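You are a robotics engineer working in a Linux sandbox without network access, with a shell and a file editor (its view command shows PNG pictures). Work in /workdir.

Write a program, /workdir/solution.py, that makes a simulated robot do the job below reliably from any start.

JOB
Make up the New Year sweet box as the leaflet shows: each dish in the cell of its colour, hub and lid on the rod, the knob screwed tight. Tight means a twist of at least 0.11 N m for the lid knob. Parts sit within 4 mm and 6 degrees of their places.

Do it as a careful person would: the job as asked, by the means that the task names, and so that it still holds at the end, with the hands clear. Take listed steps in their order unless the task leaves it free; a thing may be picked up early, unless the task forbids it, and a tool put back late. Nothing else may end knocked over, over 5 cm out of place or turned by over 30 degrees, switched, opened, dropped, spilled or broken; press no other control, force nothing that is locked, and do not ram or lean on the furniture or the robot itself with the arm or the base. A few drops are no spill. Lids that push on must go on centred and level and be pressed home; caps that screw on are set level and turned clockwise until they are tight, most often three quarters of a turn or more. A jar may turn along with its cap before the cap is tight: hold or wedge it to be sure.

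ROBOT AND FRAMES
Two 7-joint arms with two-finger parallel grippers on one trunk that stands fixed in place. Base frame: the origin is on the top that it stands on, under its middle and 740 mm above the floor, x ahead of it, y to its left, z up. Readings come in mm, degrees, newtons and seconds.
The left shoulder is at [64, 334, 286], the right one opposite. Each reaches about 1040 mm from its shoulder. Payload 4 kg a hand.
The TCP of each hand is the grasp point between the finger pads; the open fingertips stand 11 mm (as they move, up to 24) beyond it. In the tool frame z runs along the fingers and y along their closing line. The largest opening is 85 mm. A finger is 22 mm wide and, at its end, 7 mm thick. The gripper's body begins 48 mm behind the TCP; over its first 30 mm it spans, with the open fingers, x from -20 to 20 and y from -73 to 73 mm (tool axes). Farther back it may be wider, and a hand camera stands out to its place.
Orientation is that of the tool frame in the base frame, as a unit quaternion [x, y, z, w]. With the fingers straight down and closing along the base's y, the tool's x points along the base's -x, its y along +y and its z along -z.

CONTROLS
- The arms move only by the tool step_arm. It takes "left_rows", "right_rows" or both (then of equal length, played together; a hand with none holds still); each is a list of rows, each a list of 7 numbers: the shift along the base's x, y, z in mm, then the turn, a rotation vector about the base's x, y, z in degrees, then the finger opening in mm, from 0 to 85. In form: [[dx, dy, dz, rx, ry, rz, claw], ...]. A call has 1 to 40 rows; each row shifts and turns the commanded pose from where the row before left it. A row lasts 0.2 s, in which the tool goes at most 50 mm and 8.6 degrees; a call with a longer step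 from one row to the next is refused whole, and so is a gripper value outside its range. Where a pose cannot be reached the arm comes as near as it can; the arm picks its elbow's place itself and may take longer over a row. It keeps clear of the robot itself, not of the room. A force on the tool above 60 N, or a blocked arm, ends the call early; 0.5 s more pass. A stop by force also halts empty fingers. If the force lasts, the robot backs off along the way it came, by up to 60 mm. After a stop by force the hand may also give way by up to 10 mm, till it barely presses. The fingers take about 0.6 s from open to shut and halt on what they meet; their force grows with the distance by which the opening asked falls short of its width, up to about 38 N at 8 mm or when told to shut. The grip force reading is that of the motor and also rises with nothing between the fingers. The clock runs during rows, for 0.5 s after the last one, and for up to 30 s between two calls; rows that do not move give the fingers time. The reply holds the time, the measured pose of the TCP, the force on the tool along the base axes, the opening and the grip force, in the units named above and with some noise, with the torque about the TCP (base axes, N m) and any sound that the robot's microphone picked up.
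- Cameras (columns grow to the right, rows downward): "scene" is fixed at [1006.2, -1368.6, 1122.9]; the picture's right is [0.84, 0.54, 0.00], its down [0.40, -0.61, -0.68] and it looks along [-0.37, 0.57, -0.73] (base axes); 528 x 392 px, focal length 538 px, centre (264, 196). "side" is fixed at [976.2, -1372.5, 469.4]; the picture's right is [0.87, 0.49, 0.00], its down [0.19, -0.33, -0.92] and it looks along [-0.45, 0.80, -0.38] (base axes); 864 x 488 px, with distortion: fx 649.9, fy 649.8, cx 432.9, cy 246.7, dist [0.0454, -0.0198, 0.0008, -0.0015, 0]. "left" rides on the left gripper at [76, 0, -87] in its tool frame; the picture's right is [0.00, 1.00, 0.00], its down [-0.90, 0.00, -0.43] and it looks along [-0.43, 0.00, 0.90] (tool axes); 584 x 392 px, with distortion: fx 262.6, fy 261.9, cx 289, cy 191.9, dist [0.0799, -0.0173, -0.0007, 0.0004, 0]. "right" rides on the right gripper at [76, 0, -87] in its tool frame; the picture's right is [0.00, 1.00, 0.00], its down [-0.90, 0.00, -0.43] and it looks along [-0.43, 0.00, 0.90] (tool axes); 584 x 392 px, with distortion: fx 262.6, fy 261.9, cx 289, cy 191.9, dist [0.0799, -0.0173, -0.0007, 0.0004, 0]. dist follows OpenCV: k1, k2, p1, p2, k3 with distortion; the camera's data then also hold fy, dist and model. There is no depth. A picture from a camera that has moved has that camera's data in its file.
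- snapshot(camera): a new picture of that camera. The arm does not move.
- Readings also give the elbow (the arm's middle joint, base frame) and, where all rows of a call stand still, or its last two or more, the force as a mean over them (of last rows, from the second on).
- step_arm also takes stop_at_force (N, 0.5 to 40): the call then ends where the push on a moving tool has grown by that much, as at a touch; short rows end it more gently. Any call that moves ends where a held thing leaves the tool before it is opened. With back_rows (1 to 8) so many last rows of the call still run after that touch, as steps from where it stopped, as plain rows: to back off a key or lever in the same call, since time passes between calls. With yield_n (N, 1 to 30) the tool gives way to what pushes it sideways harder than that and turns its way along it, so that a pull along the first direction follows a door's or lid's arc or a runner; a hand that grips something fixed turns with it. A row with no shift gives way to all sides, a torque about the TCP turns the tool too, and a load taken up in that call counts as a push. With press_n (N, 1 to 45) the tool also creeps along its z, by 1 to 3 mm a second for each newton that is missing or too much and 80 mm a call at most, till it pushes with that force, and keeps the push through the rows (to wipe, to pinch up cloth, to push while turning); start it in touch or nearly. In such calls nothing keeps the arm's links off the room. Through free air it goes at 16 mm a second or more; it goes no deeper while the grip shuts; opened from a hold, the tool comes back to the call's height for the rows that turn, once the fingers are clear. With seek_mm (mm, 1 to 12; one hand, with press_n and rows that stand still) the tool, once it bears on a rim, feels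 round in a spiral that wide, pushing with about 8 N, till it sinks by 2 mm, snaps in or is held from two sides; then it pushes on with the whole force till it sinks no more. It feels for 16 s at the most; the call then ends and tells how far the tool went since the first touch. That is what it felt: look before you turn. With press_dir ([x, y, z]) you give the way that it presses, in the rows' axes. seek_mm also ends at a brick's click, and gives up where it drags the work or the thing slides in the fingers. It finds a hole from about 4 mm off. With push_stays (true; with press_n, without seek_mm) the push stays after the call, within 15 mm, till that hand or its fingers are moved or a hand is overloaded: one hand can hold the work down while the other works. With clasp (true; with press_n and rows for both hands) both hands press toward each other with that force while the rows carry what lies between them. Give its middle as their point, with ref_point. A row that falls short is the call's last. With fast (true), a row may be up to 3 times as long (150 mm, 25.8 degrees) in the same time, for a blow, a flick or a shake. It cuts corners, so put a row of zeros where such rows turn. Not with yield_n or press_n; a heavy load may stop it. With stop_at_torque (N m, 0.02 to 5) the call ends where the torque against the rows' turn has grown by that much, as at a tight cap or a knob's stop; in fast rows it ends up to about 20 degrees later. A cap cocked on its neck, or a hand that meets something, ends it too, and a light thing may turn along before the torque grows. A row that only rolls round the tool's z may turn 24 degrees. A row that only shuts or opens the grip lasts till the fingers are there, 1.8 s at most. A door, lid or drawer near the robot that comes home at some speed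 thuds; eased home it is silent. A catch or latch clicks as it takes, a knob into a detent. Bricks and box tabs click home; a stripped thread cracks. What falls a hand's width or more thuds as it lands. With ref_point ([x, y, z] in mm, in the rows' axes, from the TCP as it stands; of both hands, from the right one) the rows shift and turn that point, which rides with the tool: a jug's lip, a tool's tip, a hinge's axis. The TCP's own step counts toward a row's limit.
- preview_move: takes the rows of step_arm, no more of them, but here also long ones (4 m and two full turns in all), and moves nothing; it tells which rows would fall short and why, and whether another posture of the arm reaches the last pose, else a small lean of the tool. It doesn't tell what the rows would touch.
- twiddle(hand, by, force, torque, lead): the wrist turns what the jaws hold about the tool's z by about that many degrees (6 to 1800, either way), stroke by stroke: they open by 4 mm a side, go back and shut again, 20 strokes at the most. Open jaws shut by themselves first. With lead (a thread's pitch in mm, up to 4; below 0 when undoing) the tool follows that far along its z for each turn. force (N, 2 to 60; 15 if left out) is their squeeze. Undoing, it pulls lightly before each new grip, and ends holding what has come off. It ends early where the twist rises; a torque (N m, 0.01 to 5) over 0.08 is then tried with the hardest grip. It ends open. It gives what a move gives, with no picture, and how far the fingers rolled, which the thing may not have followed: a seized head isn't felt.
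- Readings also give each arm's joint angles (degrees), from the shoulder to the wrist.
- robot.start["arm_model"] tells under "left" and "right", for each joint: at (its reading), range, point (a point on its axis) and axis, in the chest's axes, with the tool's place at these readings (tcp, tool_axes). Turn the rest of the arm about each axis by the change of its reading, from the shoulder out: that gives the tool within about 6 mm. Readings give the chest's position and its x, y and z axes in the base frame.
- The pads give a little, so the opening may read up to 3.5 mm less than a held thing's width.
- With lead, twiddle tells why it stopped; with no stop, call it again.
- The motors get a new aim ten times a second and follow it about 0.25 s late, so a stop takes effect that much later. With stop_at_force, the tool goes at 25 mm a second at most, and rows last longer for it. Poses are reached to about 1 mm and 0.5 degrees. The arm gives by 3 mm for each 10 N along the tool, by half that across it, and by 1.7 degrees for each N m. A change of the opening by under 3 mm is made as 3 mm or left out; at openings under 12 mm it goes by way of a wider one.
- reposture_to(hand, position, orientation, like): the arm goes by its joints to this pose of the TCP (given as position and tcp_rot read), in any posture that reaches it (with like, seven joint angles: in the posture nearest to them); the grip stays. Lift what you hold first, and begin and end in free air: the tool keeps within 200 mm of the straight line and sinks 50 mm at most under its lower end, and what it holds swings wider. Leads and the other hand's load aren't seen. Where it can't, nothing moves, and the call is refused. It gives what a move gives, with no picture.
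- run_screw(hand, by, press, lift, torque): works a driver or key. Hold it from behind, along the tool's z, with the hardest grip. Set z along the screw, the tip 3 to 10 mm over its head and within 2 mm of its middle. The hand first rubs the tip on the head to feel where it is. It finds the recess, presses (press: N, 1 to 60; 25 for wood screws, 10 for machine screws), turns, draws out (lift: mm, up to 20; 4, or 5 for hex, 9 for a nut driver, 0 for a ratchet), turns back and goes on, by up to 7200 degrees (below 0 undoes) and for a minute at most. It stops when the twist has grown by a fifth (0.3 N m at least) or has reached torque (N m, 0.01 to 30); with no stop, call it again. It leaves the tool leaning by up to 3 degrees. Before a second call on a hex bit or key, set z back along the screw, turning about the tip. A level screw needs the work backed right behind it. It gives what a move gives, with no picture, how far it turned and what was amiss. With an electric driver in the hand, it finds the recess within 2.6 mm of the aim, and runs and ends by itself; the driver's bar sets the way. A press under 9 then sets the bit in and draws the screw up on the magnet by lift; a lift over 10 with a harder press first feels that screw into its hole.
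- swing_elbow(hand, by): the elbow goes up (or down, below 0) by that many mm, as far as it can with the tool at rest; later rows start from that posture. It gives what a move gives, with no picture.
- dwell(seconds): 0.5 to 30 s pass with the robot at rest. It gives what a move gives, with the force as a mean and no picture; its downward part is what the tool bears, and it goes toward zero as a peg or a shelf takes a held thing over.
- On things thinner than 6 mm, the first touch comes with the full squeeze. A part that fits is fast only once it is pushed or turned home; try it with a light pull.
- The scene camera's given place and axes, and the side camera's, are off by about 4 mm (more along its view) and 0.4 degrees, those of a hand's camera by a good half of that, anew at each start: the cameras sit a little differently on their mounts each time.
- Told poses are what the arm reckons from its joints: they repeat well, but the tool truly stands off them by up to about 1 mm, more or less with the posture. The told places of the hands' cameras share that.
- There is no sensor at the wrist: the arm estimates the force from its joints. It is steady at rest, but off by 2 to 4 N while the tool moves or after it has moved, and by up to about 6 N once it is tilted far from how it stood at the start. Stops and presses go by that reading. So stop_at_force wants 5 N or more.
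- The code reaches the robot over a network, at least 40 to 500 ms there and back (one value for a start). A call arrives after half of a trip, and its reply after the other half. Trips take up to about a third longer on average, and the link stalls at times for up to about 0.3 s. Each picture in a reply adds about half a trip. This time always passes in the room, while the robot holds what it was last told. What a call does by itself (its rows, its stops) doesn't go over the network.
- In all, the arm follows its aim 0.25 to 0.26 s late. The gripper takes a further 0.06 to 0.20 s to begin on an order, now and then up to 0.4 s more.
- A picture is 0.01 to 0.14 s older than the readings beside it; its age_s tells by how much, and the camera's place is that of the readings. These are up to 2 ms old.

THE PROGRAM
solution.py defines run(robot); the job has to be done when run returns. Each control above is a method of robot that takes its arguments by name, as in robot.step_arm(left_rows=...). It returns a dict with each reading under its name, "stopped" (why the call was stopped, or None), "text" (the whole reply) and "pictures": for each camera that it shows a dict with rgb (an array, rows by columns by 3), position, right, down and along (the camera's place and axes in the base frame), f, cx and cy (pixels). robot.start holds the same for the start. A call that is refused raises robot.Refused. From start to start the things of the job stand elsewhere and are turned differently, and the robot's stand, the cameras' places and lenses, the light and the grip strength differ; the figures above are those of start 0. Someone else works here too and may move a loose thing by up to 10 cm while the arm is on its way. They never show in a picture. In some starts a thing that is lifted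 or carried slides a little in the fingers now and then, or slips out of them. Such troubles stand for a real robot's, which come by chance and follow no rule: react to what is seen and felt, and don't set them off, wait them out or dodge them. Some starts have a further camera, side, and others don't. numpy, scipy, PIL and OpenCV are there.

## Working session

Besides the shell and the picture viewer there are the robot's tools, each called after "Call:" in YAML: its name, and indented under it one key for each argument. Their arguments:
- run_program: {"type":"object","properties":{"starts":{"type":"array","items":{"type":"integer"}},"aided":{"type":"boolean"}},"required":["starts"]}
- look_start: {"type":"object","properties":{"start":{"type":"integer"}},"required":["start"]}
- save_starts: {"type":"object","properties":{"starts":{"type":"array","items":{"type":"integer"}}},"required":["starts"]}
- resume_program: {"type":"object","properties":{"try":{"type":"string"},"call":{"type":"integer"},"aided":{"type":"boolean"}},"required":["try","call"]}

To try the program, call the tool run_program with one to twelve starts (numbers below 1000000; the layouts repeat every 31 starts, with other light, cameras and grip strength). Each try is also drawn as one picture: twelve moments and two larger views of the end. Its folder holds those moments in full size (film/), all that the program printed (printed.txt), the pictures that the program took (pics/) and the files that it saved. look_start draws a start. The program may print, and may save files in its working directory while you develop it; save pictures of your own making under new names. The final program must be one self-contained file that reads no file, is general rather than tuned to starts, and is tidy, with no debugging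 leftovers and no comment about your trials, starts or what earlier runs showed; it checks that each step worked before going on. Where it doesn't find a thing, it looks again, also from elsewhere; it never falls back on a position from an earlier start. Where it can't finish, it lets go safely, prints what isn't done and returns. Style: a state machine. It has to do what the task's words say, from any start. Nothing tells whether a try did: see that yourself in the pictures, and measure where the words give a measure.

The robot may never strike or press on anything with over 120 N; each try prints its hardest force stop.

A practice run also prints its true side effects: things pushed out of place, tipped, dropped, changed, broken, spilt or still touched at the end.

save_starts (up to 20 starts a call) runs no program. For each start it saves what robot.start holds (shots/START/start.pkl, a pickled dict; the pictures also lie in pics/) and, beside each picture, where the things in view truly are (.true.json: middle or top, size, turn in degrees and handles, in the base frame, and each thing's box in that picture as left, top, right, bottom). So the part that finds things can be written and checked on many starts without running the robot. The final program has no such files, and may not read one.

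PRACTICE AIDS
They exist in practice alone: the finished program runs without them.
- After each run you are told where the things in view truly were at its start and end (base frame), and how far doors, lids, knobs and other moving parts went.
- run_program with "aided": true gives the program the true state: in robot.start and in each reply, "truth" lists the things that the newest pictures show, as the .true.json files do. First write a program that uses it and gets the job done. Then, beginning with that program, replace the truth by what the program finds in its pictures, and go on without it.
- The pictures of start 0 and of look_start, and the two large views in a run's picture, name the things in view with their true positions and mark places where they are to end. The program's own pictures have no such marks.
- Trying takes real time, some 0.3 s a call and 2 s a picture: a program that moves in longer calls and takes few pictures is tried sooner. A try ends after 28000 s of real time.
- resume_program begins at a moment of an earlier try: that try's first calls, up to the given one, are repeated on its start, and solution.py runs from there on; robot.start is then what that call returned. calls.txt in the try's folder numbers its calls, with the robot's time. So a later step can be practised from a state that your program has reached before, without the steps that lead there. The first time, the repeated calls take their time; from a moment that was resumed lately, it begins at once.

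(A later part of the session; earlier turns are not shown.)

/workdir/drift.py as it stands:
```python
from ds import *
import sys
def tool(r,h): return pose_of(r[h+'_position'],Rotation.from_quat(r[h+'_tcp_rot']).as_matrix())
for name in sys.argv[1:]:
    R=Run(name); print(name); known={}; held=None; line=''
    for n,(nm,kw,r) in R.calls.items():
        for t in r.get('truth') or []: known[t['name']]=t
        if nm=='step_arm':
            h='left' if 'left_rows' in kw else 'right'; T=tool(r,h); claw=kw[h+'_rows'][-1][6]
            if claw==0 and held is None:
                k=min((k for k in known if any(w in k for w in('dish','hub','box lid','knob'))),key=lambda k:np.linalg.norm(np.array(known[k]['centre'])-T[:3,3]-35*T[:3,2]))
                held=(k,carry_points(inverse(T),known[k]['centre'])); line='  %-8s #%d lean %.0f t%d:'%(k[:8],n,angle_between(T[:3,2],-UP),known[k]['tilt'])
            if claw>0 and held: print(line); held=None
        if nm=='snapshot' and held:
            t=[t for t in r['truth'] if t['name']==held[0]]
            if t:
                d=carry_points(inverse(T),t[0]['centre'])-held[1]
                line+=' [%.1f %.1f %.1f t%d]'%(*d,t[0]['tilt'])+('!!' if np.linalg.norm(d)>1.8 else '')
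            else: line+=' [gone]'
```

Call:
run_program:
  starts: [8,4,3,6,10,13,19,22,26,29]
  aided: true

```text
start 8: the program ran to its end; ended at 697 s after 324 calls; force stops 0; side effects: none; picture: runs/014_start8/film.png
truly, at the start (base frame, mm): red date dish middle [446.0, -497.0, 32.0], turned 43.0 degrees; melon seed dish middle [163.0, -409.0, 30.0], turned 171.0 degrees; green raisin dish middle [448.0, -357.0, 32.0], turned 48.0 degrees; kumquat dish middle [376.0, -568.0, 32.0], turned 53.0 degrees; peanut dish middle [307.0, -342.0, 32.0], turned -128.0 degrees; lotus seed dish middle [517.0, -426.0, 32.0], turned 35.0 degrees; dried plum dish middle [306.0, -498.0, 32.0], turned 38.0 degrees; haw candy dish middle [380.0, -256.0, 32.0], turned 164.0 degrees; centre hub middle [366.0, -412.0, 33.0], turned 144.0 degrees; sweet box lid middle [795.0, -774.0, 28.0], turned 87.0 degrees; lid knob middle [379.0, -692.0, 13.0], turned -4.0 degrees; sweet box leaflet middle [711.0, -105.0, 145.0], turned -51.0 degrees; round sweet box middle [577.0, -605.0, 50.0], turned -45.0 degrees; sweet box board middle [552.0, -602.0, 4.0], turned -45.0 degrees; back board middle [392.0, 109.0, 30.0], turned -45.0 degrees; end board middle [366.0, 83.0, 30.0], turned -45.0 degrees
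truly, at the end (base frame, mm): red date dish middle [531.0, -651.0, 38.0], turned -135.0 degrees; melon seed dish middle [577.0, -671.0, 38.0], turned -90.0 degrees; green raisin dish middle [624.0, -652.0, 38.0], turned -45.0 degrees; kumquat dish middle [643.0, -606.0, 38.0], turned 0.0 degrees; peanut dish middle [624.0, -558.0, 38.0], turned 45.0 degrees; lotus seed dish middle [577.0, -539.0, 38.0], turned 90.0 degrees; dried plum dish middle [531.0, -559.0, 38.0], turned 135.0 degrees; haw candy dish middle [512.0, -605.0, 38.0], turned -180.0 degrees; centre hub middle [578.0, -605.0, 39.0], turned 123.0 degrees; sweet box lid middle [576.0, -605.0, 62.0], turned 124.0 degrees; lid knob middle [577.0, -605.0, 93.0], turned 88.0 degrees; round sweet box middle [577.0, -605.0, 50.0], turned -45.0 degrees; sweet box board middle [552.0, -602.0, 4.0], turned -45.0 degrees; end board middle [366.0, 83.0, 30.0], turned -45.0 degrees; end board middle [341.0, 58.0, 30.0], turned -45.0 degrees; back board middle [392.0, 109.0, 30.0], turned -45.0 degrees
the box is made up and its knob is tight
END calls 324 pics 77 sim 697 real 1033 setbacks 0 tight True

start 4: the program ran to its end; ended at 655 s after 298 calls; force stops 0; side effects: none; picture: runs/014_start4/film.png
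truly, at the start (base frame, mm): red date dish middle [446.0, -497.0, 32.0], turned 43.0 degrees; melon seed dish middle [207.0, -441.0, 32.0], turned -175.0 degrees; green raisin dish middle [448.0, -357.0, 32.0], turned 48.0 degrees; kumquat dish middle [554.0, -809.0, 32.0], turned 138.0 degrees; peanut dish middle [308.0, -358.0, 32.0], turned 39.0 degrees; lotus seed dish middle [517.0, -426.0, 32.0], turned 35.0 degrees; dried plum dish middle [306.0, -498.0, 32.0], turned 38.0 degrees; haw candy dish middle [392.0, -209.0, 32.0], turned 128.0 degrees; centre hub middle [378.0, -427.0, 33.0], turned -45.0 degrees; sweet box lid middle [838.0, -705.0, 28.0], turned -138.0 degrees; lid knob middle [492.0, -725.0, 19.0], turned 99.0 degrees; sweet box leaflet middle [730.0, -108.0, 145.0], turned -41.0 degrees; back board middle [392.0, 109.0, 30.0], turned -45.0 degrees; end board middle [366.0, 83.0, 30.0], turned -45.0 degrees; end board middle [341.0, 58.0, 30.0], turned -45.0 degrees; labelled board middle [315.0, 33.0, 30.0], turned -45.0 degrees
truly, at the end (base frame, mm): red date dish middle [531.0, -652.0, 38.0], turned -135.0 degrees; melon seed dish middle [577.0, -671.0, 38.0], turned -90.0 degrees; green raisin dish middle [625.0, -653.0, 38.0], turned -45.0 degrees; kumquat dish middle [643.0, -605.0, 38.0], turned 0.0 degrees; peanut dish middle [624.0, -558.0, 38.0], turned 45.0 degrees; lotus seed dish middle [577.0, -539.0, 38.0], turned 90.0 degrees; dried plum dish middle [531.0, -558.0, 38.0], turned 135.0 degrees; haw candy dish middle [512.0, -605.0, 38.0], turned -180.0 degrees; centre hub middle [578.0, -605.0, 39.0], turned -71.0 degrees; sweet box lid middle [577.0, -605.0, 62.0], turned -180.0 degrees; lid knob middle [577.0,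 -605.0, 93.0], turned 108.0 degrees; round sweet box middle [577.0, -605.0, 50.0], turned -45.0 degrees; sweet box board middle [552.0, -601.0, 4.0], turned -45.0 degrees; end board middle [366.0, 83.0, 30.0], turned -45.0 degrees; end board middle [341.0, 58.0, 30.0], turned -45.0 degrees; back board middle [392.0, 109.0, 30.0], turned -45.0 degrees
the box is made up and its knob is tight
END calls 298 pics 72 sim 654 real 970 setbacks 0 tight True

start 3: the program ran to its end; ended at 642 s after 299 calls; force stops 0; side effects: none; picture: runs/014_start3/film.png
truly, at the start (base frame, mm): red date dish middle [446.0, -497.0, 32.0], turned 43.0 degrees; melon seed dish middle [171.0, -431.0, 32.0], turned 169.0 degrees; green raisin dish middle [462.0, -341.0, 32.0], turned 135.0 degrees; kumquat dish middle [393.0, -685.0, 31.0], turned -66.0 degrees; peanut dish middle [308.0, -358.0, 32.0], turned 39.0 degrees; lotus seed dish middle [650.0, -373.0, 24.0], turned -13.0 degrees; dried plum dish middle [306.0, -498.0, 32.0], turned 38.0 degrees; haw candy dish middle [378.0, -288.0, 32.0], turned 42.0 degrees; centre hub middle [378.0, -427.0, 33.0], turned -45.0 degrees; sweet box lid middle [776.0, -776.0, 28.0], turned -45.0 degrees; lid knob middle [511.0, -820.0, 11.0], turned 63.0 degrees; sweet box leaflet middle [703.0, -112.0, 145.0], turned -42.0 degrees; labelled board middle [315.0, 33.0, 30.0], turned -45.0 degrees; end board middle [341.0, 58.0, 30.0], turned -45.0 degrees; end board middle [366.0, 83.0, 30.0], turned -45.0 degrees; back board middle [392.0, 109.0, 30.0], turned -45.0 degrees
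truly, at the end (base frame, mm): red date dish middle [530.0, -653.0, 38.0], turned -135.0 degrees; melon seed dish middle [577.0, -672.0, 38.0], turned -90.0 degrees; green raisin dish middle [624.0, -653.0, 38.0], turned -45.0 degrees; kumquat dish middle [642.0, -605.0, 38.0], turned 0.0 degrees; peanut dish middle [624.0, -559.0, 38.0], turned 45.0 degrees; lotus seed dish middle [577.0, -540.0, 38.0], turned 90.0 degrees; dried plum dish middle [530.0, -559.0, 38.0], turned 135.0 degrees; haw candy dish middle [511.0, -606.0, 38.0], turned -180.0 degrees; centre hub middle [577.0, -606.0, 39.0], turned -51.0 degrees; sweet box lid middle [576.0, -606.0, 62.0], turned -3.0 degrees; lid knob middle [577.0, -606.0, 93.0], turned 78.0 degrees; round sweet box middle [577.0, -606.0, 50.0], turned -45.0 degrees; sweet box board middle [552.0, -602.0, 4.0], turned -45.0 degrees; labelled board middle [315.0, 33.0, 30.0], turned -45.0 degrees; end board middle [341.0, 58.0, 30.0], turned -45.0 degrees; end board middle [366.0, 83.0, 30.0], turned -45.0 degrees
the box is made up and its knob is tight
END calls 299 pics 72 sim 642 real 944 setbacks 0 tight True

start 6: the program ran to its end; ended at 734 s after 357 calls; force stops 0; side effects: none; picture: runs/014_start6/film.png
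truly, at the start (base frame, mm): red date dish middle [412.0, -718.0, 29.0], turned -29.0 degrees; melon seed dish middle [172.0, -380.0, 27.0], turned -109.0 degrees; green raisin dish middle [511.0, -295.0, 28.0], turned 142.0 degrees; kumquat dish middle [373.0, -541.0, 32.0], turned 139.0 degrees; peanut dish middle [308.0, -358.0, 32.0], turned 39.0 degrees; lotus seed dish middle [595.0, -357.0, 24.0], turned -118.0 degrees; dried plum dish middle [254.0, -494.0, 32.0], turned -121.0 degrees; haw candy dish middle [378.0, -288.0, 32.0], turned 42.0 degrees; centre hub middle [378.0, -427.0, 33.0], turned -45.0 degrees; sweet box lid middle [841.0, -729.0, 28.0], turned -158.0 degrees; lid knob middle [586.0, -796.0, 19.0], turned -66.0 degrees; sweet box leaflet middle [668.0, -151.0, 145.0], turned -65.0 degrees; end board middle [366.0, 83.0, 30.0], turned -45.0 degrees; end board middle [341.0, 58.0, 30.0], turned -45.0 degrees; back board middle [392.0, 109.0, 30.0], turned -45.0 degrees; labelled board middle [315.0, 33.0, 30.0], turned -45.0 degrees
truly, at the end (base frame, mm): red date dish middle [531.0, -652.0, 38.0], turned -135.0 degrees; melon seed dish middle [577.0, -672.0, 38.0], turned -90.0 degrees; green raisin dish middle [623.0, -652.0, 38.0], turned -45.0 degrees; kumquat dish middle [644.0, -606.0, 38.0], turned -1.0 degrees; peanut dish middle [625.0, -558.0, 38.0], turned 45.0 degrees; lotus seed dish middle [576.0, -539.0, 38.0], turned 90.0 degrees; dried plum dish middle [531.0, -559.0, 38.0], turned 135.0 degrees; haw candy dish middle [511.0, -605.0, 38.0], turned -180.0 degrees; centre hub middle [578.0, -605.0, 39.0], turned -61.0 degrees; sweet box lid middle [576.0, -604.0, 62.0], turned 167.0 degrees; lid knob middle [577.0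, -605.0, 93.0], turned -75.0 degrees; round sweet box middle [577.0, -605.0, 50.0], turned -45.0 degrees; sweet box board middle [552.0, -602.0, 4.0], turned -45.0 degrees; end board middle [341.0, 58.0, 30.0], turned -45.0 degrees; end board middle [366.0, 83.0, 30.0], turned -45.0 degrees; labelled board middle [315.0, 33.0, 30.0], turned -45.0 degrees
stage, melon seed dish: it slipped out of the fingers
place, red date dish: it slipped out of the fingers
place, haw candy dish: it slipped out of the fingers
place, lotus seed dish: it slipped out of the fingers
the box is made up and its knob is tight
END calls 357 pics 80 sim 734 real 1096 setbacks 4 tight True

start 10: the program ran to its end; ended at 680 s after 326 calls; force stops 0; side effects: none; picture: runs/014_start10/film.png
truly, at the start (base frame, mm): red date dish middle [286.0, -233.0, 32.0], turned 178.0 degrees; melon seed dish middle [439.0, -497.0, 29.0], turned -80.0 degrees; green raisin dish middle [186.0, -331.0, 32.0], turned -177.0 degrees; kumquat dish middle [386.0, -233.0, 32.0], turned -172.0 degrees; peanut dish middle [286.0, -429.0, 32.0], turned 174.0 degrees; lotus seed dish middle [99.0, -213.0, 29.0], turned -21.0 degrees; dried plum dish middle [386.0, -331.0, 32.0], turned 173.0 degrees; haw candy dish middle [145.0, -453.0, 32.0], turned 127.0 degrees; centre hub middle [468.0, -104.0, 30.0], turned -120.0 degrees; sweet box lid middle [250.0, 198.0, 28.0], turned 90.0 degrees; lid knob middle [408.0, 10.0, 19.0], turned 6.0 degrees; round sweet box middle [270.0, -64.0, 50.0], turned 90.0 degrees; sweet box board middle [285.0, -84.0, 4.0], turned 90.0 degrees; bag tray middle [145.0, -675.0, 22.0], turned 90.0 degrees
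truly, at the end (base frame, mm): red date dish middle [336.0, -66.0, 38.0], turned -1.0 degrees; melon seed dish middle [317.0, -19.0, 38.0], turned 44.0 degrees; green raisin dish middle [270.0, 1.0, 38.0], turned 90.0 degrees; kumquat dish middle [224.0, -18.0, 38.0], turned 134.0 degrees; peanut dish middle [204.0, -64.0, 38.0], turned 179.0 degrees; lotus seed dish middle [223.0, -111.0, 38.0], turned -136.0 degrees; dried plum dish middle [269.0, -130.0, 38.0], turned -91.0 degrees; haw candy dish middle [316.0, -112.0, 38.0], turned -45.0 degrees; centre hub middle [270.0, -65.0, 39.0], turned -122.0 degrees; sweet box lid middle [269.0, -65.0, 62.0], turned 78.0 degrees; lid knob middle [269.0, -65.0, 93.0], turned -20.0 degrees; round sweet box middle [269.0, -65.0, 50.0], turned 89.0 degrees; sweet box board middle [285.0, -84.0, 4.0], turned 90.0 degrees; spice box middle [355.0, 467.0, 35.0], turned 87.0 degrees; tea box middle [365.0, 570.0, 38.0], turned 96.0 degrees; sesame paste jar middle [235.0, 470.0, 33.0], turned 94.0 degrees
pick, green raisin dish: the fingers met something on the way down
the box is made up and its knob is tight
END calls 326 pics 77 sim 680 real 1012 setbacks 1 tight True

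start 13: the program ran to its end; ended at 727 s after 348 calls; force stops 0; side effects: none; picture: runs/014_start13/film.png
truly, at the start (base frame, mm): red date dish middle [420.0, -722.0, 29.0], turned -44.0 degrees; melon seed dish middle [164.0, -405.0, 29.0], turned -116.0 degrees; green raisin dish middle [505.0, -293.0, 28.0], turned 176.0 degrees; kumquat dish middle [376.0, -568.0, 32.0], turned 53.0 degrees; peanut dish middle [287.0, -355.0, 32.0], turned -171.0 degrees; lotus seed dish middle [567.0, -385.0, 32.0], turned -133.0 degrees; dried plum dish middle [306.0, -498.0, 32.0], turned 38.0 degrees; haw candy dish middle [406.0, -217.0, 31.0], turned -20.0 degrees; centre hub middle [429.0, -486.0, 33.0], turned 165.0 degrees; sweet box lid middle [791.0, -762.0, 28.0], turned 33.0 degrees; lid knob middle [500.0, -798.0, 12.0], turned 158.0 degrees; labelled board middle [315.0, 33.0, 30.0], turned -45.0 degrees; end board middle [341.0, 58.0, 30.0], turned -45.0 degrees; end board middle [366.0, 83.0, 30.0], turned -45.0 degrees; bag tray middle [233.0, -85.0, 22.0], turned -45.0 degrees; back board middle [392.0, 109.0, 30.0], turned -45.0 degrees
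truly, at the end (base frame, mm): red date dish middle [531.0, -651.0, 38.0], turned -135.0 degrees; melon seed dish middle [578.0, -671.0, 38.0], turned -90.0 degrees; green raisin dish middle [624.0, -653.0, 38.0], turned -46.0 degrees; kumquat dish middle [642.0, -605.0, 38.0], turned 0.0 degrees; peanut dish middle [623.0, -559.0, 38.0], turned 45.0 degrees; lotus seed dish middle [577.0, -540.0, 38.0], turned 90.0 degrees; dried plum dish middle [531.0, -558.0, 38.0], turned 135.0 degrees; haw candy dish middle [512.0, -605.0, 38.0], turned 180.0 degrees; centre hub middle [577.0, -605.0, 39.0], turned 141.0 degrees; sweet box lid middle [577.0, -604.0, 62.0], turned 2.0 degrees; lid knob middle [577.0, -605.0, 93.0], turned 156.0 degrees; round sweet box middle [577.0, -605.0, 50.0], turned -45.0 degrees; sweet box board middle [552.0, -602.0, 4.0], turned -45.0 degrees; labelled board middle [315.0, 33.0, 30.0], turned -45.0 degrees; end board middle [341.0, 58.0, 30.0], turned -45.0 degrees; end board middle [366.0, 83.0, 30.0], turned -45.0 degrees
pick, hub: it has moved
the box is made up and its knob is tight
END calls 348 pics 83 sim 727 real 1021 setbacks 1 tight True

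start 19: the program ran to its end; ended at 847 s after 385 calls; force stops 0; side effects: none; picture: runs/014_start19/film.png
truly, at the start (base frame, mm): red date dish middle [336.0, -133.0, 32.0], turned 178.0 degrees; melon seed dish middle [439.0, -402.0, 29.0], turned -153.0 degrees; green raisin dish middle [98.0, -160.0, 24.0], turned -24.0 degrees; kumquat dish middle [436.0, -133.0, 32.0], turned -172.0 degrees; peanut dish middle [336.0, -329.0, 32.0], turned 174.0 degrees; lotus seed dish middle [236.0, -133.0, 32.0], turned 170.0 degrees; dried plum dish middle [436.0, -231.0, 32.0], turned 173.0 degrees; haw candy dish middle [190.0, -373.0, 32.0], turned -17.0 degrees; centre hub middle [520.0, -22.0, 29.0], turned 15.0 degrees; sweet box lid middle [277.0, 315.0, 28.0], turned -72.0 degrees; lid knob middle [457.0, 338.0, 19.0], turned -129.0 degrees; round sweet box middle [320.0, 36.0, 50.0], turned 90.0 degrees; sweet box board middle [335.0, 16.0, 4.0], turned 90.0 degrees; bag tray middle [195.0, -575.0, 22.0], turned 90.0 degrees
truly, at the end (base frame, mm): red date dish middle [386.0, 36.0, 38.0], turned 0.0 degrees; melon seed dish middle [368.0, 83.0, 38.0], turned 45.0 degrees; green raisin dish middle [320.0, 101.0, 38.0], turned 90.0 degrees; kumquat dish middle [273.0, 82.0, 38.0], turned 135.0 degrees; peanut dish middle [255.0, 35.0, 38.0], turned 180.0 degrees; lotus seed dish middle [273.0, -11.0, 38.0], turned -135.0 degrees; dried plum dish middle [320.0, -30.0, 38.0], turned -90.0 degrees; haw candy dish middle [366.0, -11.0, 38.0], turned -45.0 degrees; centre hub middle [319.0, 35.0, 39.0], turned 30.0 degrees; sweet box lid middle [320.0, 36.0, 62.0], turned -91.0 degrees; lid knob middle [320.0, 36.0,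 93.0], turned -142.0 degrees; round sweet box middle [320.0, 36.0, 50.0], turned 90.0 degrees; sweet box board middle [335.0, 16.0, 4.0], turned 90.0 degrees; sesame paste jar middle [285.0, 570.0, 33.0], turned 94.0 degrees; chilli paste jar middle [295.0, 670.0, 37.0], turned 86.0 degrees; spice box middle [405.0, 567.0, 35.0], turned 87.0 degrees
pick, green raisin dish: the fingers shut to 0 mm, not 15
locate, green raisin dish: it is not where it was last seen
the box is made up and its knob is tight
END calls 385 pics 92 sim 847 real 1168 setbacks 2 tight True

start 22: the program ran to its end; ended at 670 s after 307 calls; force stops 0; side effects: none; picture: runs/014_start22/film.png
truly, at the start (base frame, mm): red date dish middle [446.0, -497.0, 32.0], turned 43.0 degrees; melon seed dish middle [210.0, -405.0, 32.0], turned -40.0 degrees; green raisin dish middle [523.0, -245.0, 24.0], turned -80.0 degrees; kumquat dish middle [356.0, -587.0, 32.0], turned 121.0 degrees; peanut dish middle [308.0, -358.0, 32.0], turned 39.0 degrees; lotus seed dish middle [732.0, -432.0, 24.0], turned 51.0 degrees; dried plum dish middle [306.0, -498.0, 32.0], turned 38.0 degrees; haw candy dish middle [366.0, -247.0, 32.0], turned 29.0 degrees; centre hub middle [378.0, -427.0, 33.0], turned -45.0 degrees; sweet box lid middle [831.0, -747.0, 28.0], turned -176.0 degrees; lid knob middle [426.0, -701.0, 19.0], turned -174.0 degrees; sweet box board middle [552.0, -602.0, 4.0], turned -45.0 degrees; round sweet box middle [577.0, -605.0, 50.0], turned -45.0 degrees; sweet box leaflet middle [678.0, -138.0, 145.0], turned -54.0 degrees; end board middle [366.0, 83.0, 30.0], turned -45.0 degrees; end board middle [341.0, 58.0, 30.0], turned -45.0 degrees
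truly, at the end (base frame, mm): red date dish middle [530.0, -652.0, 38.0], turned -135.0 degrees; melon seed dish middle [577.0, -671.0, 38.0], turned -90.0 degrees; green raisin dish middle [623.0, -653.0, 38.0], turned -45.0 degrees; kumquat dish middle [642.0, -606.0, 38.0], turned 0.0 degrees; peanut dish middle [623.0, -559.0, 38.0], turned 45.0 degrees; lotus seed dish middle [577.0, -540.0, 38.0], turned 90.0 degrees; dried plum dish middle [531.0, -559.0, 38.0], turned 135.0 degrees; haw candy dish middle [510.0, -606.0, 38.0], turned 180.0 degrees; centre hub middle [577.0, -606.0, 39.0], turned -48.0 degrees; sweet box lid middle [576.0, -606.0, 62.0], turned -138.0 degrees; lid knob middle [577.0, -606.0, 93.0], turned -163.0 degrees; round sweet box middle [577.0, -606.0, 50.0], turned -45.0 degrees; sweet box board middle [552.0, -602.0, 4.0], turned -45.0 degrees; end board middle [341.0, 58.0, 30.0], turned -45.0 degrees; end board middle [366.0, 83.0, 30.0], turned -45.0 degrees; labelled board middle [315.0, 33.0, 30.0], turned -45.0 degrees
pick, green raisin dish: it has moved
the box is made up and its knob is tight
END calls 307 pics 74 sim 670 real 965 setbacks 1 tight True

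start 26: the program ran to its end; ended at 843 s after 484 calls; force stops 0; side effects: none; picture: runs/014_start26/film.png
truly, at the start (base frame, mm): red date dish middle [446.0, -497.0, 32.0], turned 43.0 degrees; melon seed dish middle [190.0, -413.0, 32.0], turned -54.0 degrees; green raisin dish middle [576.0, -247.0, 24.0], turned 53.0 degrees; kumquat dish middle [376.0, -675.0, 30.0], turned -128.0 degrees; peanut dish middle [297.0, -373.0, 32.0], turned -124.0 degrees; lotus seed dish middle [551.0, -397.0, 32.0], turned -42.0 degrees; dried plum dish middle [457.0, -758.0, 30.0], turned 141.0 degrees; haw candy dish middle [269.0, -533.0, 32.0], turned 91.0 degrees; centre hub middle [349.0, -262.0, 33.0], turned -135.0 degrees; sweet box lid middle [850.0, -710.0, 28.0], turned 167.0 degrees; lid knob middle [551.0, -848.0, 12.0], turned 159.0 degrees; sweet box leaflet middle [677.0, -133.0, 145.0], turned -53.0 degrees; back board middle [392.0, 109.0, 30.0], turned -45.0 degrees; round sweet box middle [577.0, -605.0, 50.0], turned -45.0 degrees; sweet box board middle [552.0, -602.0, 4.0], turned -45.0 degrees; end board middle [366.0, 83.0, 30.0], turned -45.0 degrees
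truly, at the end (base frame, mm): red date dish middle [530.0, -653.0, 38.0], turned -135.0 degrees; melon seed dish middle [578.0, -671.0, 38.0], turned -90.0 degrees; green raisin dish middle [625.0, -651.0, 38.0], turned -45.0 degrees; kumquat dish middle [644.0, -604.0, 38.0], turned 0.0 degrees; peanut dish middle [624.0, -559.0, 38.0], turned 45.0 degrees; lotus seed dish middle [577.0, -539.0, 38.0], turned 90.0 degrees; dried plum dish middle [531.0, -559.0, 38.0], turned 135.0 degrees; haw candy dish middle [511.0, -605.0, 38.0], turned 180.0 degrees; centre hub middle [577.0, -605.0, 39.0], turned -174.0 degrees; sweet box lid middle [577.0, -604.0, 62.0], turned 133.0 degrees; lid knob middle [577.0, -605.0, 93.0], turned 153.0 degrees; round sweet box middle [577.0, -605.0, 50.0], turned -45.0 degrees; sweet box board middle [552.0, -601.0, 4.0], turned -45.0 degrees; end board middle [366.0, 83.0, 30.0], turned -45.0 degrees; back board middle [392.0, 109.0, 30.0], turned -45.0 degrees; end board middle [341.0, 58.0, 30.0], turned -45.0 degrees
pick, green raisin dish: the fingers shut to 0 mm, not 15
place, red date dish: it slipped out of the fingers
place, peanut dish: it slipped out of the fingers
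check, green raisin dish: it does not sit in its place
check, green raisin dish: it does not sit in its place
check, kumquat dish: it does not sit in its place
the box is made up and its knob is tight
END calls 484 pics 120 sim 843 real 1171 setbacks 6 tight True

start 29: the program ran to its end; ended at 659 s after 335 calls; force stops 0; side effects: none; picture: runs/014_start29/film.png
truly, at the start (base frame, mm): red date dish middle [446.0, -497.0, 32.0], turned 43.0 degrees; melon seed dish middle [169.0, -473.0, 29.0], turned 52.0 degrees; green raisin dish middle [448.0, -357.0, 32.0], turned 48.0 degrees; kumquat dish middle [321.0, -636.0, 28.0], turned 90.0 degrees; peanut dish middle [311.0, -349.0, 32.0], turned -142.0 degrees; lotus seed dish middle [517.0, -426.0, 32.0], turned 35.0 degrees; dried plum dish middle [291.0, -522.0, 32.0], turned -43.0 degrees; haw candy dish middle [384.0, -247.0, 32.0], turned 66.0 degrees; centre hub middle [378.0, -427.0, 33.0], turned -45.0 degrees; sweet box lid middle [813.0, -750.0, 28.0], turned 14.0 degrees; lid knob middle [422.0, -719.0, 13.0], turned 125.0 degrees; round sweet box middle [577.0, -605.0, 50.0], turned -45.0 degrees; sweet box board middle [552.0, -602.0, 4.0], turned -45.0 degrees; end board middle [366.0, 83.0, 30.0], turned -45.0 degrees; end board middle [341.0, 58.0, 30.0], turned -45.0 degrees; back board middle [392.0, 109.0, 30.0], turned -45.0 degrees
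truly, at the end (base frame, mm): red date dish middle [531.0, -652.0, 38.0], turned -135.0 degrees; melon seed dish middle [577.0, -671.0, 38.0], turned -90.0 degrees; green raisin dish middle [623.0, -651.0, 38.0], turned -45.0 degrees; kumquat dish middle [643.0, -605.0, 38.0], turned 0.0 degrees; peanut dish middle [624.0, -559.0, 38.0], turned 45.0 degrees; lotus seed dish middle [577.0, -540.0, 38.0], turned 90.0 degrees; dried plum dish middle [530.0, -559.0, 38.0], turned 135.0 degrees; haw candy dish middle [511.0, -606.0, 38.0], turned -180.0 degrees; centre hub middle [577.0, -605.0, 39.0], turned -65.0 degrees; sweet box lid middle [576.0, -606.0, 62.0], turned 52.0 degrees; lid knob middle [577.0, -606.0, 93.0], turned -180.0 degrees; round sweet box middle [577.0, -606.0, 50.0], turned -45.0 degrees; sweet box board middle [552.0, -602.0, 4.0], turned -45.0 degrees; end board middle [341.0, 58.0, 30.0], turned -45.0 degrees; end board middle [366.0, 83.0, 30.0], turned -45.0 degrees; labelled board middle [315.0, 33.0, 30.0], turned -45.0 degrees
the box is made up and its knob is tight
END calls 335 pics 82 sim 659 real 976 setbacks 0 tight True
```

```bash
cd /workdir; f=runs/014_start6/verbose.txt; grep -n -B5 -A9 "slipped" $f | cut -c1-330; python drift.py 014_start6 014_start26
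```

```text
163-   #108 197s step[2] r [171.8, -386.4, 60.1] gap 37.6 F [0.0, 1.4, 0.8] q [-73, 38, -29, 139, 7, 37, 156] 
164-   #109 199s step[5] r [171.7, -386.3, 60.3] gap 15.7 F [-0.4, 2.7, 1.9] q [-73, 38, -29, 139, 7, 37, 156] 
165-== place melon seed dish (call 109, 199s, real 257)
166-== stage melon seed dish (call 109, 199s, real 257)
167-   #111 204s step[19] r [388.1, -474.2, 128.3] gap 0.0 F [-0.5, 0.2, 0.4] q [-60, 49, -30, 91, -5, 77, 140] ['stopped in row 18 (right hand): the held thing left the tool; the commanded pose is now the measured one']
168:>> stage, melon seed dish: it slipped out of the fingers
169-== recover melon seed dish (call 111, 204s, real 264)
170-== locate melon seed dish (call 111, 204s, real 264)
171-   #113 207s step[11] r [397.8, -518.5, 172.6] gap 85.1 F [0.1, 2.1, -1.0] q [-55, 29, -27, 101, 4, 62, 130] 
172-      sightings 3 melon  (389.1 -481.8 8.0) yaw -128.2 tilt 0.8 m 0.77 dt 0.03 true melon  d [-0.3 -0.5 -0.5] tilt 0 dyaw -0.2
173-                  red da (499.7 -589.4 21.4) yaw 175.1 tilt 5.5 m 0.46 dt 0.09 true green  d [-120.5   61.5    6.7] tilt 0 dyaw -139.9
174-                  dried  (252.8 -495.2 7.0) yaw -121.2 tilt 0.7 m 0.72 dt 0.03 true dried  d [-1.  -0.3 -1.5] tilt 0 dyaw -0.2
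175-== pick melon seed dish (call 114, 207s, real 268)
176-   #116 212s step[15] r [389.9, -482.8, 113.3] gap 85.1 F [-0.1, 0.8, 0.3] q [-33, 25, -10, 117, 6, 39, 70] 
177-      fit pick DISH [117] (389.1 -482.7 7.3) yaw -128.4 tilt 0.6 q 0.75 n 156 m 0.70 moved 1.1/1.0 | true melon  d [-0.2 -1.  -1.3] tilt 0 dyaw -0.4
--
209-   #139 257s step[6] r [409.9, -722.8, 61.4] gap 37.6 F [1.5, 0.1, -1.3] q [-55, 46, -8, 85, 1, 51, 81] 
210-   #140 258s step[2] r [410.0, -722.8, 61.4] gap 37.6 F [1.5, 0.0, -1.3] q [-55, 46, -8, 85, 1, 51, 81] 
211-   #141 260s step[5] r [410.0, -722.8, 61.4] gap 15.7 F [1.4, 0.3, -1.5] q [-55, 46, -8, 85, 1, 51, 81] 
212-== place red date dish (call 141, 260s, real 332)
213-   #143 262s step[29] r [409.6, -722.9, 130.1] gap 0.0 F [2.0, 2.5, -0.7] q [-56, 41, -8, 82, 1, 60, 81] ['stopped in row 4 (right hand): the held thing left the tool; the commanded pose is now the measured one']
214:>> place, red date dish: it slipped out of the fingers
215-== recover red date dish (call 143, 262s, real 336)
216-== locate red date dish (call 143, 262s, real 336)
217-   #145 266s step[18] r [377.5, -674.4, 172.3] gap 85.1 F [-0.2, 1.8, -2.0] q [-37, 23, 14, 107, -10, 39, 9] 
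218-      sightings 3 red da (515.9 -659.1 23.5) yaw -134.7 tilt 4.0 m 0.46 dt 0.08 true melon  d [-60.1  12.6   8.9] tilt 0 dyaw -44.7
219-                  haw ca (398.0 -717.2 3.7) yaw -51.9 tilt 8.1 m 0.60 dt 0.27 true red da d [-0.7 -0.5 -0.1] tilt 10 dyaw 0.1
220-                  dried  (572.8 -677.8 25.2) yaw -91.9 tilt 5.4 m 0.61 dt 0.20 true melon  d [-5.9 -2.9 10.5] tilt 0 dyaw -1.9
221-   #148 271s step[9] r [472.4, -626.6, 187.6] gap 85.1 F [0.5, 0.3, -0.2] q [-28, 26, 11, 98, -7, 45, 7] 
222-      sightings 20 red da (398.5 -717.4 2.7) yaw -52.5 tilt 9.5 m 0.64 dt 0.03 true red da d [-0.8 -0.8 -1.1] tilt 10 dyaw -0.5
223-                  haw ca (528.0 -570.7 34.8) yaw 134.1 tilt 5.1 m 0.53 dt 0.26 true melon  d [-51.5 100.1  20.2] tilt 0 dyaw -135.9
--
267-   #178 328s step[6] r [379.6, -286.7, 62.3] gap 38.0 F [2.1, 1.8, 0.6] q [11, 28, 4, 128, -5, 24, -50] 
268-   #179 329s step[2] r [379.8, -286.8, 62.6] gap 38.0 F [2.3, 1.9, 0.6] q [11, 28, 4, 128, -5, 24, -50] 
269-   #180 331s step[5] r [379.8, -286.7, 63.1] gap 15.7 F [1.6, 2.0, 1.7] q [11, 27, 4, 128, -5, 24, -50] 
270-== place haw candy dish (call 180, 331s, real 418)
271-   #182 336s step[32] r [491.1, -460.2, 148.0] gap 0.0 F [-1.2, 2.2, -0.8] q [-26, 30, -13, 99, 8, 52, 48] ['stopped in row 20 (right hand): the held thing left the tool; the commanded pose is now the measured one']
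272:>> place, haw candy dish: it slipped out of the fingers
273-== recover haw candy dish (call 182, 336s, real 427)
274-== locate haw candy dish (call 182, 336s, real 427)
275-   #184 339s step[9] r [443.9, -491.4, 172.0] gap 85.1 F [0.2, 2.7, -1.7] q [-46, 22, -19, 110, -5, 44, 65] 
276-      sightings 2 haw ca (489.1 -462.0 7.5) yaw 125.9 tilt 1.0 m 0.80 dt 0.04 true haw ca d [ 0.3 -0.3 -1. ] tilt 0 dyaw -0.1
277-                  lotus  (569.4 -528.1 24.1) yaw 90.5 tilt 4.9 m 0.47 dt 0.15 true haw ca d [ 78.4 -66.9  15.5] tilt 0 dyaw -35.5
278-== pick haw candy dish (call 185, 339s, real 433)
279-   #187 344s step[8] r [488.0, -460.5, 112.6] gap 85.1 F [-0.1, 2.3, 0.3] q [-24, 32, -11, 103, 9, 45, 44] 
280-      fit pick DISH [188] (488.5 -462.0 7.7) yaw 126.0 tilt 0.6 q 0.85 n 131 m 0.78 moved 0.7/0.8 | true haw ca d [-0.  -0.4 -0.8] tilt 0 dyaw 0.0
281-      fit resting_pose DISH [185, 188] (488.6 -461.9 7.9) yaw 126.0 tilt 0.6 q 0.86 n 233 m 0.82 moved 0.7/0.7 | true haw ca d [ 0.1 -0.3 -0.6] tilt 0 dyaw -0.0
--
340-   #230 421s step[6] r [595.3, -358.1, 54.8] gap 37.6 F [2.0, 2.0, 0.3] q [11, 48, 24, 87, -23, 50, -97] 
341-   #231 422s step[2] r [595.4, -358.2, 55.3] gap 37.6 F [1.9, 2.1, 0.3] q [11, 48, 24, 87, -23, 50, -97] 
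342-   #232 424s step[5] r [595.3, -358.3, 55.1] gap 15.7 F [1.7, 2.5, -0.3] q [11, 48, 24, 87, -23, 50, -97] 
343-== place lotus seed dish (call 232, 424s, real 549)
344-   #234 426s step[40] r [594.8, -357.5, 129.0] gap 0.0 F [0.5, 1.3, -1.9] q [13, 42, 27, 84, -20, 60, -99] ['stopped in row 5 (right hand): the held thing left the tool; the commanded pose is now the measured one']
345:>> place, lotus seed dish: it slipped out of the fingers
346-== recover lotus seed dish (call 234, 426s, real 552)
347-== locate lotus seed dish (call 234, 426s, real 552)
348-   #236 431s step[23] r [538.9, -354.4, 172.0] gap 85.1 F [-0.2, 2.1, 0.0] q [-4, 24, -2, 105, 2, 40, -2] 
349-      sightings 1 lotus  (609.0 -327.7 0.7) yaw -119.8 tilt 0.4 m 0.83 dt 0.06 true lotus  d [ 0.4 -0.9  0.2] tilt 0 dyaw 0.2
350-== pick lotus seed dish (call 237, 431s, real 560)
351-   #239 439s step[27] r [606.7, -329.6, 107.1] gap 85.1 F [0.6, 0.7, -0.5] q [13, 42, 27, 89, -30, 52, -109] 
352-      fit pick DISH [240] (609.2 -327.5 -0.3) yaw -119.8 tilt 0.4 q 0.88 n 131 m 0.81 moved 1.0/0.5 | true lotus  d [ 0.4 -0.8 -0.8] tilt 0 dyaw 0.2
353-      fit resting_pose DISH [237, 240] (609.1 -327.5 -0.2) yaw -119.8 tilt 0.3 q 0.89 n 256 m 0.85 moved 0.9/0.4 | true lotus  d [ 0.4 -0.8 -0.7] tilt 0 dyaw 0.2
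354-      fit resting_pose DISH [237, 240] (609.0 -327.5 -0.1) yaw -119.7 tilt 0.0 q 0.89 n 257 m 0.85 moved 0.1/0.1 | true lotus  d [ 0.4 -0.8 -0.6] tilt 0 dyaw 0.3Traceback (most recent call last):
  File "/workdir/drift.py", line 5, in <module>
    R=Run(name); print(name); known={}; held=None; line=''
  File "/workdir/ds.py", line 13, in __init__
    s.start,s.log=pickle.load(open(d+'/log.pkl','rb')); s.fits,s.pics=pickle.load(open(d+'/fits.pkl','rb'))
                              ~~~~^^^^^^^^^^^^^^^^^^^
FileNotFoundError: [Errno 2] No such file or directory: '/workdir/runs/014_start6/log.pkl'
```

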